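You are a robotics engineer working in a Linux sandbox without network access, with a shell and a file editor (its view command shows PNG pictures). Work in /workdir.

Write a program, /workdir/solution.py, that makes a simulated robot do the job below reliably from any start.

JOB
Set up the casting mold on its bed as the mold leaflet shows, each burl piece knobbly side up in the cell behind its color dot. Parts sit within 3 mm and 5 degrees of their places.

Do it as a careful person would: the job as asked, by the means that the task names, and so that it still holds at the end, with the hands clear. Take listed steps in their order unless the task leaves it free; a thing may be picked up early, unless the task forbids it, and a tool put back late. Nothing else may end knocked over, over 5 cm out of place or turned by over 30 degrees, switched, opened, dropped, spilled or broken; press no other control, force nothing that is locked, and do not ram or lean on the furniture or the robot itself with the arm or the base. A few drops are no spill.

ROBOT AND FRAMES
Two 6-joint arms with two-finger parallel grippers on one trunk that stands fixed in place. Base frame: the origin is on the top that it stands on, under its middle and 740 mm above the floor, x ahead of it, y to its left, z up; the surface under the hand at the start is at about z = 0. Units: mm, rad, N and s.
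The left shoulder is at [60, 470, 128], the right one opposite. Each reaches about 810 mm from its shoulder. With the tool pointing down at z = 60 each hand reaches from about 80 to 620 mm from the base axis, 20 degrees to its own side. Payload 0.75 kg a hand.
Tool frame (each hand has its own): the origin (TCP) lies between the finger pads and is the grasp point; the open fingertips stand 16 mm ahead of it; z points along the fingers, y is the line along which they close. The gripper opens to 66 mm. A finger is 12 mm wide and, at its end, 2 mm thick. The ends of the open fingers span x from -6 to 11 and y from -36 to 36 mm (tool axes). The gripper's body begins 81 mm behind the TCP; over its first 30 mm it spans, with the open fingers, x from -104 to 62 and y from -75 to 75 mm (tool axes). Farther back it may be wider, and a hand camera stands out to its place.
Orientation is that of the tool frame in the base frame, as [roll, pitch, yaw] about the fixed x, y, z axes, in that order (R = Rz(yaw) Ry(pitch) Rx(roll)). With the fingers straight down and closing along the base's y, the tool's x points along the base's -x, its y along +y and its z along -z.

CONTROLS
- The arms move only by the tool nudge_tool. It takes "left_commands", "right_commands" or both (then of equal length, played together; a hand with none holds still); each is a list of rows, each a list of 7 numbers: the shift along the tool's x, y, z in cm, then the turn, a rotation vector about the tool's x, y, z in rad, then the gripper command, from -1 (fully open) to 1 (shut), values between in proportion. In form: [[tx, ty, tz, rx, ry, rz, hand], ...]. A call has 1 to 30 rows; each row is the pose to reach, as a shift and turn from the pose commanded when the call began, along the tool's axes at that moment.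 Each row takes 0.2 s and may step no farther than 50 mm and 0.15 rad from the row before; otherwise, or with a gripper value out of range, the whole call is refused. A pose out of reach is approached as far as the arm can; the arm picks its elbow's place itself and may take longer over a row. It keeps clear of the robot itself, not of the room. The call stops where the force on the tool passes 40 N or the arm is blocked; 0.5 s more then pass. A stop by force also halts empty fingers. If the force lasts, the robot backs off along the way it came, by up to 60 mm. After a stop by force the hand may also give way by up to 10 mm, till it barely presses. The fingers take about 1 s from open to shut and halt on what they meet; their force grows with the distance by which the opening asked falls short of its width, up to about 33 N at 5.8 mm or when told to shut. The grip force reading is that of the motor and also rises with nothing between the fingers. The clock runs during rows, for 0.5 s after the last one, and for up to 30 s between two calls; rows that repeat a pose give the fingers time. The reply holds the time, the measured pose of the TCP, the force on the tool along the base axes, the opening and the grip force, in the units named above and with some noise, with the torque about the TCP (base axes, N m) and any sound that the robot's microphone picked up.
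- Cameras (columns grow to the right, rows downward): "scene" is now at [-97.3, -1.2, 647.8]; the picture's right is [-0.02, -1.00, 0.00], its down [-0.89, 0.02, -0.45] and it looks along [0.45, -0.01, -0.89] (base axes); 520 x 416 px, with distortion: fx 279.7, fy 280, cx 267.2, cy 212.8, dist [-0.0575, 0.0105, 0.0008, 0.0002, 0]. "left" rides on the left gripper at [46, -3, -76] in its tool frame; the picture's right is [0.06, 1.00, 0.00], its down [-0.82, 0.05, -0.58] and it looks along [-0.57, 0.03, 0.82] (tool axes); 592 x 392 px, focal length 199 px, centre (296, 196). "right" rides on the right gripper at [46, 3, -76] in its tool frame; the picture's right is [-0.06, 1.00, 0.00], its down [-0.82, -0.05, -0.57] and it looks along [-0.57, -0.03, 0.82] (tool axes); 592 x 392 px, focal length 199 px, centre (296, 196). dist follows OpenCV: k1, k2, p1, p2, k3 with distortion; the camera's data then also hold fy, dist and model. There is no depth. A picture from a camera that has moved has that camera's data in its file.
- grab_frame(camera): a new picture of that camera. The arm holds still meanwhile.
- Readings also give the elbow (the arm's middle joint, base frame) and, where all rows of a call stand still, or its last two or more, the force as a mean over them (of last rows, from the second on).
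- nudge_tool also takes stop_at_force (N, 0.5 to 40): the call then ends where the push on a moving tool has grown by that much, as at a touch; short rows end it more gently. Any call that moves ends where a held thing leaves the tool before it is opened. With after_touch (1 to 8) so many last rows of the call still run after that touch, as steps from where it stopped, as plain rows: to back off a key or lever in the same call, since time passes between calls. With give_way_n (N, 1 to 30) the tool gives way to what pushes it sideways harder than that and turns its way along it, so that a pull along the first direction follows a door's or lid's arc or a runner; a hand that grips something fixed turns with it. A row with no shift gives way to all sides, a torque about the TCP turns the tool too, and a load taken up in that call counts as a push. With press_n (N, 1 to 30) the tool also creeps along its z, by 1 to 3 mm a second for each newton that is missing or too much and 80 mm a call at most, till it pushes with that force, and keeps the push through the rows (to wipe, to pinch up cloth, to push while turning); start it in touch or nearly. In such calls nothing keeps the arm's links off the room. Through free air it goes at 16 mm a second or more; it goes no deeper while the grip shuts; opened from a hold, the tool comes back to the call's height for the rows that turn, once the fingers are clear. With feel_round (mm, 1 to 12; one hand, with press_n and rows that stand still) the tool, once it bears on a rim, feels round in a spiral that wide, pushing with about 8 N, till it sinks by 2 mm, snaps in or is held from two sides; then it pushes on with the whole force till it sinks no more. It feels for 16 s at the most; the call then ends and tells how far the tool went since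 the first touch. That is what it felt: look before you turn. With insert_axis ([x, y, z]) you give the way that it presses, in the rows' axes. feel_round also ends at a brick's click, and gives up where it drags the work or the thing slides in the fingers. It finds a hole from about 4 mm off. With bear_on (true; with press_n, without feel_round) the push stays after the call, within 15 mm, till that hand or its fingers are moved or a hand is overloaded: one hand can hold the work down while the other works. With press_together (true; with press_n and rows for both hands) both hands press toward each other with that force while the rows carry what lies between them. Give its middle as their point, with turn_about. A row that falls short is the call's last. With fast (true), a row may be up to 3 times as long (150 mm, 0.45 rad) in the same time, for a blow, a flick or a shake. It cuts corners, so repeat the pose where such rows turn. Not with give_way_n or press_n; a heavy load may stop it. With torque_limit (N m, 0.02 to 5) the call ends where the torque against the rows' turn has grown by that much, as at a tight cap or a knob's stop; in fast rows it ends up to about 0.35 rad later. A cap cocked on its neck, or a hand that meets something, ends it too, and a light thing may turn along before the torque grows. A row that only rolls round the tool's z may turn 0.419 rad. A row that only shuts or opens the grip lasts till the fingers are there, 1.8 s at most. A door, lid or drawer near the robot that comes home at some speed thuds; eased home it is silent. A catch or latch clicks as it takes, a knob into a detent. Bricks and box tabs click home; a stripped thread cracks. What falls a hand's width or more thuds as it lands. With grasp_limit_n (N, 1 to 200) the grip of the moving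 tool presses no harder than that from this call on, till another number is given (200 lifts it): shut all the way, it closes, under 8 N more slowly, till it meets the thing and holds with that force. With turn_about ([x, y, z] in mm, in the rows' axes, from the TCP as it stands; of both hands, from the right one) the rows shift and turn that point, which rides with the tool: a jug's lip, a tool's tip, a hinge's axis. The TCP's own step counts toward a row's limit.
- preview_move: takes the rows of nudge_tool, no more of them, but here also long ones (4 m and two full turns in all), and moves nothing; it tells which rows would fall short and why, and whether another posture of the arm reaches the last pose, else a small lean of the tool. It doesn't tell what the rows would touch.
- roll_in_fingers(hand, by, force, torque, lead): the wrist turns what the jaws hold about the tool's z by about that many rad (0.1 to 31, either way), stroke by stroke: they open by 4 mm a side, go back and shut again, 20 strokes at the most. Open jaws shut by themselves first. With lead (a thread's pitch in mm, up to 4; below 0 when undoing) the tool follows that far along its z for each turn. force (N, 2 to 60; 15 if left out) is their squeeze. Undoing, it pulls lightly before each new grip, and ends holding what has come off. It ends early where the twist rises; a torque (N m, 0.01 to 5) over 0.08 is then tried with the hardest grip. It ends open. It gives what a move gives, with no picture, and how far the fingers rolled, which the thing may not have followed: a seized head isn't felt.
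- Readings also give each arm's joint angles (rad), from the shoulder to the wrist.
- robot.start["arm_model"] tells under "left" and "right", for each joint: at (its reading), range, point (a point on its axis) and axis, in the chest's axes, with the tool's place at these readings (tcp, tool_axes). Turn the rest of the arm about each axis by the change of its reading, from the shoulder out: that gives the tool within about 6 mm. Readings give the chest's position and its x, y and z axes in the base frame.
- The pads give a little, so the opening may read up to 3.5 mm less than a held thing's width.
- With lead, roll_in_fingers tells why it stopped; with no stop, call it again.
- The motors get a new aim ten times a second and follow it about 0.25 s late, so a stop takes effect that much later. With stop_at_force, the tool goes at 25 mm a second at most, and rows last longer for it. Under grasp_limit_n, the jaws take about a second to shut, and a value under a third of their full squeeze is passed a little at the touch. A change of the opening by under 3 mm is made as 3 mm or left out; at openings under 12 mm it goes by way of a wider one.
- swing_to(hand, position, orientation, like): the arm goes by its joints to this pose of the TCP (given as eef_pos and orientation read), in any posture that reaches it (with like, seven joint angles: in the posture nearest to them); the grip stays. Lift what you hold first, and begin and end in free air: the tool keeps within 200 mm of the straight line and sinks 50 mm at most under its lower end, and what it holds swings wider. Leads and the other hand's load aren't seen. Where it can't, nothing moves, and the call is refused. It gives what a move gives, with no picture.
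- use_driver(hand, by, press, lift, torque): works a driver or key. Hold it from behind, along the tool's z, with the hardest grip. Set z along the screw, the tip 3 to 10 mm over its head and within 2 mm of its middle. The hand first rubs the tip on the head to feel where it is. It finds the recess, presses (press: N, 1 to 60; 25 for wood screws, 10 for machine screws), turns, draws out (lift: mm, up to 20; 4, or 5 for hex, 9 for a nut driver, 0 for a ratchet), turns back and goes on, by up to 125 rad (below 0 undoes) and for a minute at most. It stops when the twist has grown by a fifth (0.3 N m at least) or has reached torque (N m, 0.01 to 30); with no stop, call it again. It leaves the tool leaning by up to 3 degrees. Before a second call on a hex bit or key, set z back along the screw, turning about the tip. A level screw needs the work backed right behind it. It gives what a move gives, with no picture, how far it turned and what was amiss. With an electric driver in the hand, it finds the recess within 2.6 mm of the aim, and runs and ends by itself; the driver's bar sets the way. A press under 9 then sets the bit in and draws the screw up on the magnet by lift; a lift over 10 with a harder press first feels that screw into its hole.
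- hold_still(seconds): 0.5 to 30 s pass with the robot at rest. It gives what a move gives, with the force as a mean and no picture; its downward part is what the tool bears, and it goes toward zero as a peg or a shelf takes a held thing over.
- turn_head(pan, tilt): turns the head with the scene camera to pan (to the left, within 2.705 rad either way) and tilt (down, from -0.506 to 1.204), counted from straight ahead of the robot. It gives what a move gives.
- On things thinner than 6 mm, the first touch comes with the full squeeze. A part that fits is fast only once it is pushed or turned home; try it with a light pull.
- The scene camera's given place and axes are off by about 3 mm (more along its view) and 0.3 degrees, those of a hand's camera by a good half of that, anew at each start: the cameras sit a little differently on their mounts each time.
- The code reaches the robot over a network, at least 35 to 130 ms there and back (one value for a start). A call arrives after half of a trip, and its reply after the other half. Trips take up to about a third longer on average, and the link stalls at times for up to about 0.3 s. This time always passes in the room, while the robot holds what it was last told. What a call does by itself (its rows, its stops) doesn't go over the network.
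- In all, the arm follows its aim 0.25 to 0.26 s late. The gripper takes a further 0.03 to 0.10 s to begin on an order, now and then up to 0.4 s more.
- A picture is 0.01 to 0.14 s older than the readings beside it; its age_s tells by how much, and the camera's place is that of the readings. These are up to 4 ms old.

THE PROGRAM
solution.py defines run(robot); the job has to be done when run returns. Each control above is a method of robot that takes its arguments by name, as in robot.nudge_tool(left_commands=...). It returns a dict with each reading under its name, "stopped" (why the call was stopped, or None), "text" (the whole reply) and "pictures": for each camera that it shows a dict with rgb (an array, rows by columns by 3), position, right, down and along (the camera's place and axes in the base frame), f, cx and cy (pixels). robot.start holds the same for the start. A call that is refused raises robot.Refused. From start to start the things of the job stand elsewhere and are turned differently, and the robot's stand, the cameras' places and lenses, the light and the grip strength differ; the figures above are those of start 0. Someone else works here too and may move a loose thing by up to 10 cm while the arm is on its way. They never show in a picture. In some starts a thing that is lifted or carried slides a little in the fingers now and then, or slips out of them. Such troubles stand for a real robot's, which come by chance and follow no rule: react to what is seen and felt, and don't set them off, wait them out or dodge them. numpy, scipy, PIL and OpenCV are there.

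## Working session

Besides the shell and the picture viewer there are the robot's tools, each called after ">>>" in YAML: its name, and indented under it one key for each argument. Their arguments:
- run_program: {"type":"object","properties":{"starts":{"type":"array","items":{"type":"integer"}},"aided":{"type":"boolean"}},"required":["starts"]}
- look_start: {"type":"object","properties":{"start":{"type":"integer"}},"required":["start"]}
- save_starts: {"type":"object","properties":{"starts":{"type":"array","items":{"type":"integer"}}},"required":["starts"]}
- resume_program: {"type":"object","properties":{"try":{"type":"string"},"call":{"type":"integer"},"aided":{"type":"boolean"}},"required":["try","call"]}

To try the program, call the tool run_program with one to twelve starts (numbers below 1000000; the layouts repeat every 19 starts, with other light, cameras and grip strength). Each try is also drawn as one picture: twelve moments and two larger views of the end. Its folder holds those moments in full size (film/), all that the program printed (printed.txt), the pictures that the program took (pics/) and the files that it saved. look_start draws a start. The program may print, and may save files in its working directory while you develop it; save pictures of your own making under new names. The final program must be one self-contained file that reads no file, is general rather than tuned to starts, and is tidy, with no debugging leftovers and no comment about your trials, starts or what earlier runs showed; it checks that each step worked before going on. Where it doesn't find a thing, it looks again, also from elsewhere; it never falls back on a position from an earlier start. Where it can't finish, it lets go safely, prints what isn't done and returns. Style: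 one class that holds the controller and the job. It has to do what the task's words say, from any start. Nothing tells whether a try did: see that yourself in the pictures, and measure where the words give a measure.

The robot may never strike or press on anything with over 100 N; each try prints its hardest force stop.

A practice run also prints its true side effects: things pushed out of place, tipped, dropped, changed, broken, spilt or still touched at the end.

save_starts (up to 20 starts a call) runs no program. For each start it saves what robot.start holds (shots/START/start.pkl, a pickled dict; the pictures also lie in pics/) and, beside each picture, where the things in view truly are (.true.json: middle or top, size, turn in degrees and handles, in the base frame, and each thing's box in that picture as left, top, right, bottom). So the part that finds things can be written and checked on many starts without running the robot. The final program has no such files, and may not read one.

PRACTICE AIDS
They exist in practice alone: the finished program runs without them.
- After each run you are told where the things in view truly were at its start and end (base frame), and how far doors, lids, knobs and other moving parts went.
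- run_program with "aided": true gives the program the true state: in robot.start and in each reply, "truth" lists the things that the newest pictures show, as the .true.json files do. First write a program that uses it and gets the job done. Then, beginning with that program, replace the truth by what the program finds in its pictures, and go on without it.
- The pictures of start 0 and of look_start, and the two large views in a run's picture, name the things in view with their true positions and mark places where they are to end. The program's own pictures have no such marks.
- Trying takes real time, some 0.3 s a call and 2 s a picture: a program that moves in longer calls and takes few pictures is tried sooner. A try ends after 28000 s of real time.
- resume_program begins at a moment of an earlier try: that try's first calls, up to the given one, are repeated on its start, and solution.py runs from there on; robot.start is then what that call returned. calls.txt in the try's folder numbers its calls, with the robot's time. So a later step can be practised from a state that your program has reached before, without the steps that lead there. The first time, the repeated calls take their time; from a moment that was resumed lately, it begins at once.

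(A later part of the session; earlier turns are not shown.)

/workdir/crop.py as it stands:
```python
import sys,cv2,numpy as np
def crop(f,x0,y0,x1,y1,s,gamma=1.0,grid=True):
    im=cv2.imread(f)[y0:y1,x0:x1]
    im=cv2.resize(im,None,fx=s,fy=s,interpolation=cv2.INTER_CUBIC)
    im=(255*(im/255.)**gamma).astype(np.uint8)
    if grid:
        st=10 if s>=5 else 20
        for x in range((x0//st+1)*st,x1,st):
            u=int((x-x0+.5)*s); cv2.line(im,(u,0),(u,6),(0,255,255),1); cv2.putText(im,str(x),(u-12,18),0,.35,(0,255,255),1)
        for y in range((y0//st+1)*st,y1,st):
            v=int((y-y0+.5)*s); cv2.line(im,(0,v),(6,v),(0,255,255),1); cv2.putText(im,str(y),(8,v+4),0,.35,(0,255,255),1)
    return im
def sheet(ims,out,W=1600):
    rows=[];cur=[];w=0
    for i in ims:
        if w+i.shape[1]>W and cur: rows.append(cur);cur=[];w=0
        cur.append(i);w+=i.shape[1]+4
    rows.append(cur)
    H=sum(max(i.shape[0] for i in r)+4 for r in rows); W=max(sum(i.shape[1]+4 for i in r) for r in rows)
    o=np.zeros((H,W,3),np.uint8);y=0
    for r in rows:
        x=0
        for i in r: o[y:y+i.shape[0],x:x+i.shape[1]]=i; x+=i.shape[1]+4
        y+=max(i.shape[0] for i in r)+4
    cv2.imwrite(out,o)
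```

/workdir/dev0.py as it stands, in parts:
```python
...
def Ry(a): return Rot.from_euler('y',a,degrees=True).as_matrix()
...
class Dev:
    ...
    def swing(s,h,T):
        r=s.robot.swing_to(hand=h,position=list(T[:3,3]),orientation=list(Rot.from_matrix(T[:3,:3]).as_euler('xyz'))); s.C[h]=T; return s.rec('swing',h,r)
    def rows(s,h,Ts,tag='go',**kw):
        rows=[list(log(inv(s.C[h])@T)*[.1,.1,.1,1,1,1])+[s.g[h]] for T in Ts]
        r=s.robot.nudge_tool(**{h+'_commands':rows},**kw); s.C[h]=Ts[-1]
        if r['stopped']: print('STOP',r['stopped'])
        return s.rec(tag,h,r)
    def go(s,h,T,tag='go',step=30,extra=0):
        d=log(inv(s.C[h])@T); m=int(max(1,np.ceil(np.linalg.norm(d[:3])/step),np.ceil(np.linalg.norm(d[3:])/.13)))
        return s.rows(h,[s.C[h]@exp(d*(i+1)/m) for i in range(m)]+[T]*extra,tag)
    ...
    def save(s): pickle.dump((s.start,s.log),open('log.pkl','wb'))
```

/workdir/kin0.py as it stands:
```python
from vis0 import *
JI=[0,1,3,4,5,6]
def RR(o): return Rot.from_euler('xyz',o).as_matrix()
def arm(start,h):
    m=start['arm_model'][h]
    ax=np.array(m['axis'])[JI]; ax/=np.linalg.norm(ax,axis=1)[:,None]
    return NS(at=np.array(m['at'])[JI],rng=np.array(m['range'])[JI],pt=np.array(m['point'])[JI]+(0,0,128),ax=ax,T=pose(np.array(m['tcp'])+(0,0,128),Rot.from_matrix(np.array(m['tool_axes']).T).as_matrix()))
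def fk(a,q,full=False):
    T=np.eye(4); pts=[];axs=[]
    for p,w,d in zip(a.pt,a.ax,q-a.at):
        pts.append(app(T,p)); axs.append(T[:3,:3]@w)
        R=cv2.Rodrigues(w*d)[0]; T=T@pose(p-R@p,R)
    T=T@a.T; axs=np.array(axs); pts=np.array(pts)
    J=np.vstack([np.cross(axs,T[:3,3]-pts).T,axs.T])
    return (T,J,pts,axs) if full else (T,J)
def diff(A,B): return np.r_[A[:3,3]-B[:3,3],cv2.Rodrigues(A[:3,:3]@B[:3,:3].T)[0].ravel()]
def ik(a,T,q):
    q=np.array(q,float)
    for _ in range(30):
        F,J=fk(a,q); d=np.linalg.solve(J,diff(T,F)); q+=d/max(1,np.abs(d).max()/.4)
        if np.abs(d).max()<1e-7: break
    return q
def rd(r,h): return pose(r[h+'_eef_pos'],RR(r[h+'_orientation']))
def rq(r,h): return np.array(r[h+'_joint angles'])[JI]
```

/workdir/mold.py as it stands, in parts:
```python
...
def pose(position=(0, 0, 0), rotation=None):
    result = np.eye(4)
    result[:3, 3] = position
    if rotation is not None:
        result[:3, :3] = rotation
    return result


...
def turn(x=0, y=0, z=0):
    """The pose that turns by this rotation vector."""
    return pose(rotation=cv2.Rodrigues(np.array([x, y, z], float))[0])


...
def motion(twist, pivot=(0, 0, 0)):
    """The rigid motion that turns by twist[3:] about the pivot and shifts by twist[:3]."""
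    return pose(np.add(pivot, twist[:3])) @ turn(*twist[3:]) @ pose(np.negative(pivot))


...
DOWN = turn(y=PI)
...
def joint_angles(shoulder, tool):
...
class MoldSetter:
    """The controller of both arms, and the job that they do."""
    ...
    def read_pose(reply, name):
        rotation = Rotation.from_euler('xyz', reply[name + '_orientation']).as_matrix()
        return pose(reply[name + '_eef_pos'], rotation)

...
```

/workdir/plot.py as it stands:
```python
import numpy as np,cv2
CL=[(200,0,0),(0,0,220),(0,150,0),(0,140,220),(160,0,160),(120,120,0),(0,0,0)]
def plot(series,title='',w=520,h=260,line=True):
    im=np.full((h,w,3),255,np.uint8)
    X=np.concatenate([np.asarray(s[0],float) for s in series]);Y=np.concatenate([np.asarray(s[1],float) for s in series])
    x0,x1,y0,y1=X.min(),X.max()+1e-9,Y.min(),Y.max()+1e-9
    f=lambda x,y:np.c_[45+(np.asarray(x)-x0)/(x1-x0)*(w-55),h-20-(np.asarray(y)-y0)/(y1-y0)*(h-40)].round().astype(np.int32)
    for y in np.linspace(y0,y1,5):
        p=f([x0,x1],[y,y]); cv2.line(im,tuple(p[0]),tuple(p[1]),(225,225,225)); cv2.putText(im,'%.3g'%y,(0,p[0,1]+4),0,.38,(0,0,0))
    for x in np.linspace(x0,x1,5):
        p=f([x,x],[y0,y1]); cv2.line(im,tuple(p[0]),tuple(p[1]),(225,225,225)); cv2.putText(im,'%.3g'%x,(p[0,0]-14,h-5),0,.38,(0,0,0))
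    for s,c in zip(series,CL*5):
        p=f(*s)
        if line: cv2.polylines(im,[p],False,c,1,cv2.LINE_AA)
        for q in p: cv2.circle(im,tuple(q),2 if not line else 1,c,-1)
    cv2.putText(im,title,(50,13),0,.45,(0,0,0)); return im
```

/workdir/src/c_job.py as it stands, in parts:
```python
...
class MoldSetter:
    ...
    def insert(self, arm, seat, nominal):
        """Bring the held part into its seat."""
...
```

```bash
cd /workdir; cat > t18.py <<'E'
from mold import *
import pickle
from plot import plot
from crop import sheet
np.set_printoptions(precision=2,suppress=True,linewidth=170)
def series(run,h):
    st,L=pickle.load(open(run+'/log.pkl','rb')); sh=np.array([60,470*(1 if h=='left' else -1),128.]); C=MoldSetter.read_pose(st,h); out=[]
    for i,(n,kw,r) in enumerate(L):
        if n=='nudge_tool' and h+'_commands' in kw:
            row=np.array(kw[h+'_commands'][-1]); C=C@motion(row[:6]*[10,10,10,1,1,1]); R=MoldSetter.read_pose(r,h)
            if r['stopped']: C=R
            out.append((i+1,joint_angles(sh,C),joint_angles(sh,R),len(kw[h+'_commands']),C,R))
    return out
if __name__=='__main__':
    S=series('runs/010_start1','left'); S=[s for s in S if 53<s[0]<73 or 110<s[0]<130]
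    ims=[]
    for part in (S[:18],S[18:]):
      for j in range(6):
        n=[s[0] for s in part]; q0=part[0][2][j]
        ims.append(plot([(n,[(s[1][j]-q0)*1e3 for s in part]),(n,[(s[2][j]-q0)*1e3 for s in part])],'j%d cmd(blue) read(red)'%j))
    sheet(ims,'tmp/a.png')
    import kin0
    st=pickle.load(open('shots/0/start.pkl','rb')); A=kin0.arm(st,'right')
    T=pose((300,-20,130))@turn(y=np.radians(-10))@DOWN; q0=kin0.ik(A,T,kin0.rq(st,'right')); J=kin0.fk(A,q0)[1]
    o=pickle.load(open('runs/009_start0/ilc.pkl','rb'))[22:]
    c=np.array([e[1] for e in o])@J.T*[1,1,1,1e3,1e3,1e3]; r=np.array([e[3] for e in o])@J.T*[1,1,1,1e3,1e3,1e3]
    for k in range(6):
        X=np.c_[c[1:,k],c[:-1,k],r[:-1,k],np.ones(len(c)-1)]; b=np.linalg.lstsq(X,r[1:,k],rcond=None)[0]; print(k,b,(r[1:,k]-X@b).std(),c[:,k].std())
E
python t18.py
```

```text
0 [ 1.03 -0.29  0.14  1.65] 0.5314553519751805 0.8402209095272549
1 [0.86 0.29 0.14 0.69] 0.5368993560884576 0.6035445603547331
2 [1.11 0.14 0.   4.87] 0.9140788366344891 0.9691770580794478
3 [0.88 0.15 0.   8.47] 3.451622773617939 2.9405374114233958
4 [ 0.88  0.1   0.16 -8.13] 1.99120993377608 1.9718231332658287
5 [ 0.89  0.27 -0.28 -0.34] 2.823616312901372 2.472301398726534
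```

View /workdir/tmp/a.png

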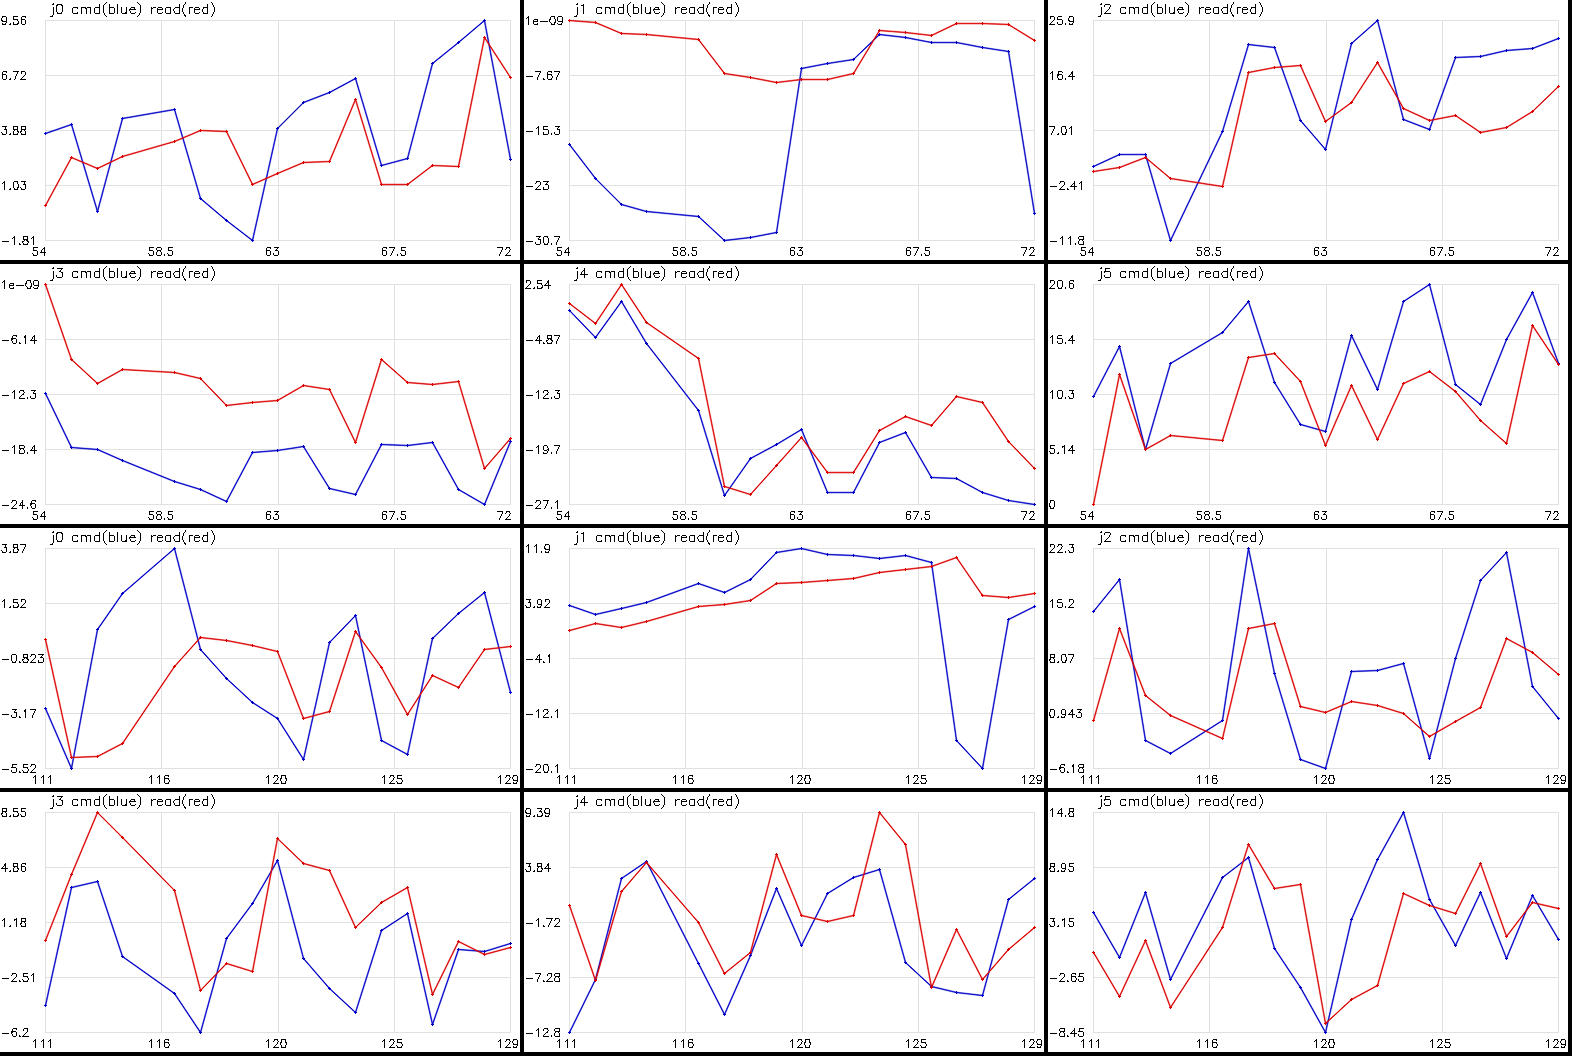

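```bash
cd /workdir; cat > solution.py <<'E'
import sys; sys.path.insert(0,'/workdir')
from dev0 import *
def run(robot):
    d=Dev(robot); h='right'
    d.swing('left',pose((250,330,250),DOWN))
    T=pose((300,-40,140),Ry(-10)@DOWN); d.swing(h,T)
    def mv(x): return d.C[h]@exp(np.array(x,float))
    for k in range(25): d.rows(h,[mv((0,0,0,0,0,.001))],'yaw+1')
    for k in range(25): d.rows(h,[mv((0,0,0,0,0,-.003))],'yaw-3')
    for k in range(16): d.rows(h,[mv((0,0,0,0,0,.02)),d.C[h]],'yaw there+back')
    for k in range(16): d.rows(h,[mv((0,0,-3,0,0,0)),d.C[h]],'z3 there+back')
    for k in range(16): d.rows(h,[mv((0,0,-20,0,0,0))]*2+[d.C[h]],'z20 there+back')
    for k in range(16): d.rows(h,[mv((0,0,-20,0,0,0))]+[mv((0,0,-z,0,0,0)) for z in (20,12,8,6,4,3,2,1,.5,0)],'z20 slow back')
    for k in range(16): d.rows(h,[mv((0,0,-20,0,0,0))]*2+[d.C[h]]*6,'z20 back+wait')
    for k in range(16): d.rows(h,[mv((8,8,-10,.02,.02,.02))]*2+[d.C[h]],'all back')
    for k in range(16): d.rows(h,[mv(np.array((8,8,-10,.02,.02,.02))*z) for z in (1,1,.7,.5,.4,.3,.2,.1,.05,0)],'all slow back')
    T=d.C[h]
    for k in range(12):
        d.go(h,mv((8,8,-10,.02,.02,.02))); d.swing(h,T)
    d.save()
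E
cat > t19.py <<'E'
from dev0 import *
from plot import plot
from crop import sheet
import sys
st,L=pickle.load(open(sys.argv[1]+'/log.pkl','rb')); L=L[2:]
tags=[]
for e in L:
    if e['tag'] not in tags and e['tag']!='go': tags.append(e['tag'])
ims=[]
for t in tags:
    E=[e for e in L if e['tag']==t]; Q=np.array([rq(e['r'],'right') for e in E])*1e3; P=np.array([e['r']['right_eef_pos'] for e in E]); n=np.arange(len(E))
    print(t,Q[1:].std(0),P[1:].std(0))
    ims.append(plot([(n,Q[:,i]-Q[-1,i]) for i in range(6)],t,h=220))
sheet(ims,'tmp/a.png')
E
```

```text
(no output)
```

>>> run_program:
  starts: [0]

```text
start 0: the program ran to its end; ended at 256 s after 188 calls; force stops 0; side effects: none; picture: runs/011_start0/film.png
truly, at the start (base frame, mm): slotted side wall middle [106.0, 113.0, 23.0], turned -127.0 degrees; red clamp yoke middle [501.0, 302.0, 20.0], turned 134.0 degrees; slotted side wall middle [214.0, 269.0, 23.0], turned -102.0 degrees; red clamp yoke middle [349.0, 245.0, 20.0], turned -125.0 degrees; white mold divider middle [179.0, -144.0, 25.0], turned -61.0 degrees; white mold divider middle [200.0, -183.0, 25.0], turned -61.0 degrees; white mold divider middle [221.0, -222.0, 25.0], turned -61.0 degrees; white mold divider middle [242.0, -260.0, 25.0], turned -61.0 degrees; blue burl piece middle [429.0, -136.0, 17.0], turned -101.0 degrees; orange burl piece middle [423.0, -270.0, 17.0], turned -146.0 degrees; purple burl piece middle [417.0, 51.0, 17.0], turned -141.0 degrees; divider holder middle [211.0, -202.0, 8.0], turned -61.0 degrees; mold leaflet middle [593.0, -26.0, 133.0], turned -90.0 degrees
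truly, at the end (base frame, mm): slotted side wall middle [106.0, 113.0, 23.0], turned -127.0 degrees; red clamp yoke middle [501.0, 302.0, 20.0], turned 134.0 degrees; slotted side wall middle [214.0, 269.0, 23.0], turned -102.0 degrees; red clamp yoke middle [349.0, 245.0, 20.0], turned -125.0 degrees; white mold divider middle [179.0, -144.0, 25.0], turned -61.0 degrees; white mold divider middle [200.0, -183.0, 25.0], turned -61.0 degrees; white mold divider middle [221.0, -222.0, 25.0], turned -61.0 degrees; white mold divider middle [242.0, -260.0, 25.0], turned -61.0 degrees; blue burl piece middle [429.0, -136.0, 17.0], turned -101.0 degrees; orange burl piece middle [423.0, -270.0, 17.0], turned -146.0 degrees; purple burl piece middle [417.0, 51.0, 17.0], turned -141.0 degrees; divider holder middle [211.0, -202.0, 8.0], turned -61.0 degrees; mold leaflet middle [593.0, -26.0, 133.0], turned -90.0 degrees; white oil strainer middle [303.0, 540.0, 21.0], turned -90.0 degrees; red exhaust valve middle [303.0, 585.0, 17.0], turned -90.0 degrees; small steel washer middle [245.0, 605.0, 21.0], turned -90.0 degrees
```

```bash
cd /workdir; python t19.py runs/011_start0
```

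```text
yaw+1 [0.43 1.68 1.81 1.35 1.87 9.27] [0.32 0.41 1.19]
yaw-3 [ 0.    0.94  1.62  0.    0.97 19.92] [0.08 0.19 0.38]
yaw there+back [0.88 0.5  0.98 1.71 1.45 1.89] [0.35 0.26 0.15]
z3 there+back [0.88 0.   1.02 0.98 0.98 1.  ] [0.05 0.06 0.12]
z20 there+back [1.36 0.   2.76 0.   1.29 0.  ] [0.57 0.37 0.74]
z20 slow back [0.25 0.47 1.38 0.   0.94 0.  ] [0.2  0.29 0.44]
z20 back+wait [0.63 0.4  2.69 0.   2.15 0.  ] [0.39 0.33 0.88]
all back [1.45 0.98 3.21 2.52 2.85 1.69] [0.56 0.43 0.84]
all slow back [0.75 1.5  2.57 1.81 2.73 1.29] [0.26 0.19 0.61]
swing [0.   1.66 3.46 1.   3.24 1.08] [0.24 0.29 0.87]
```

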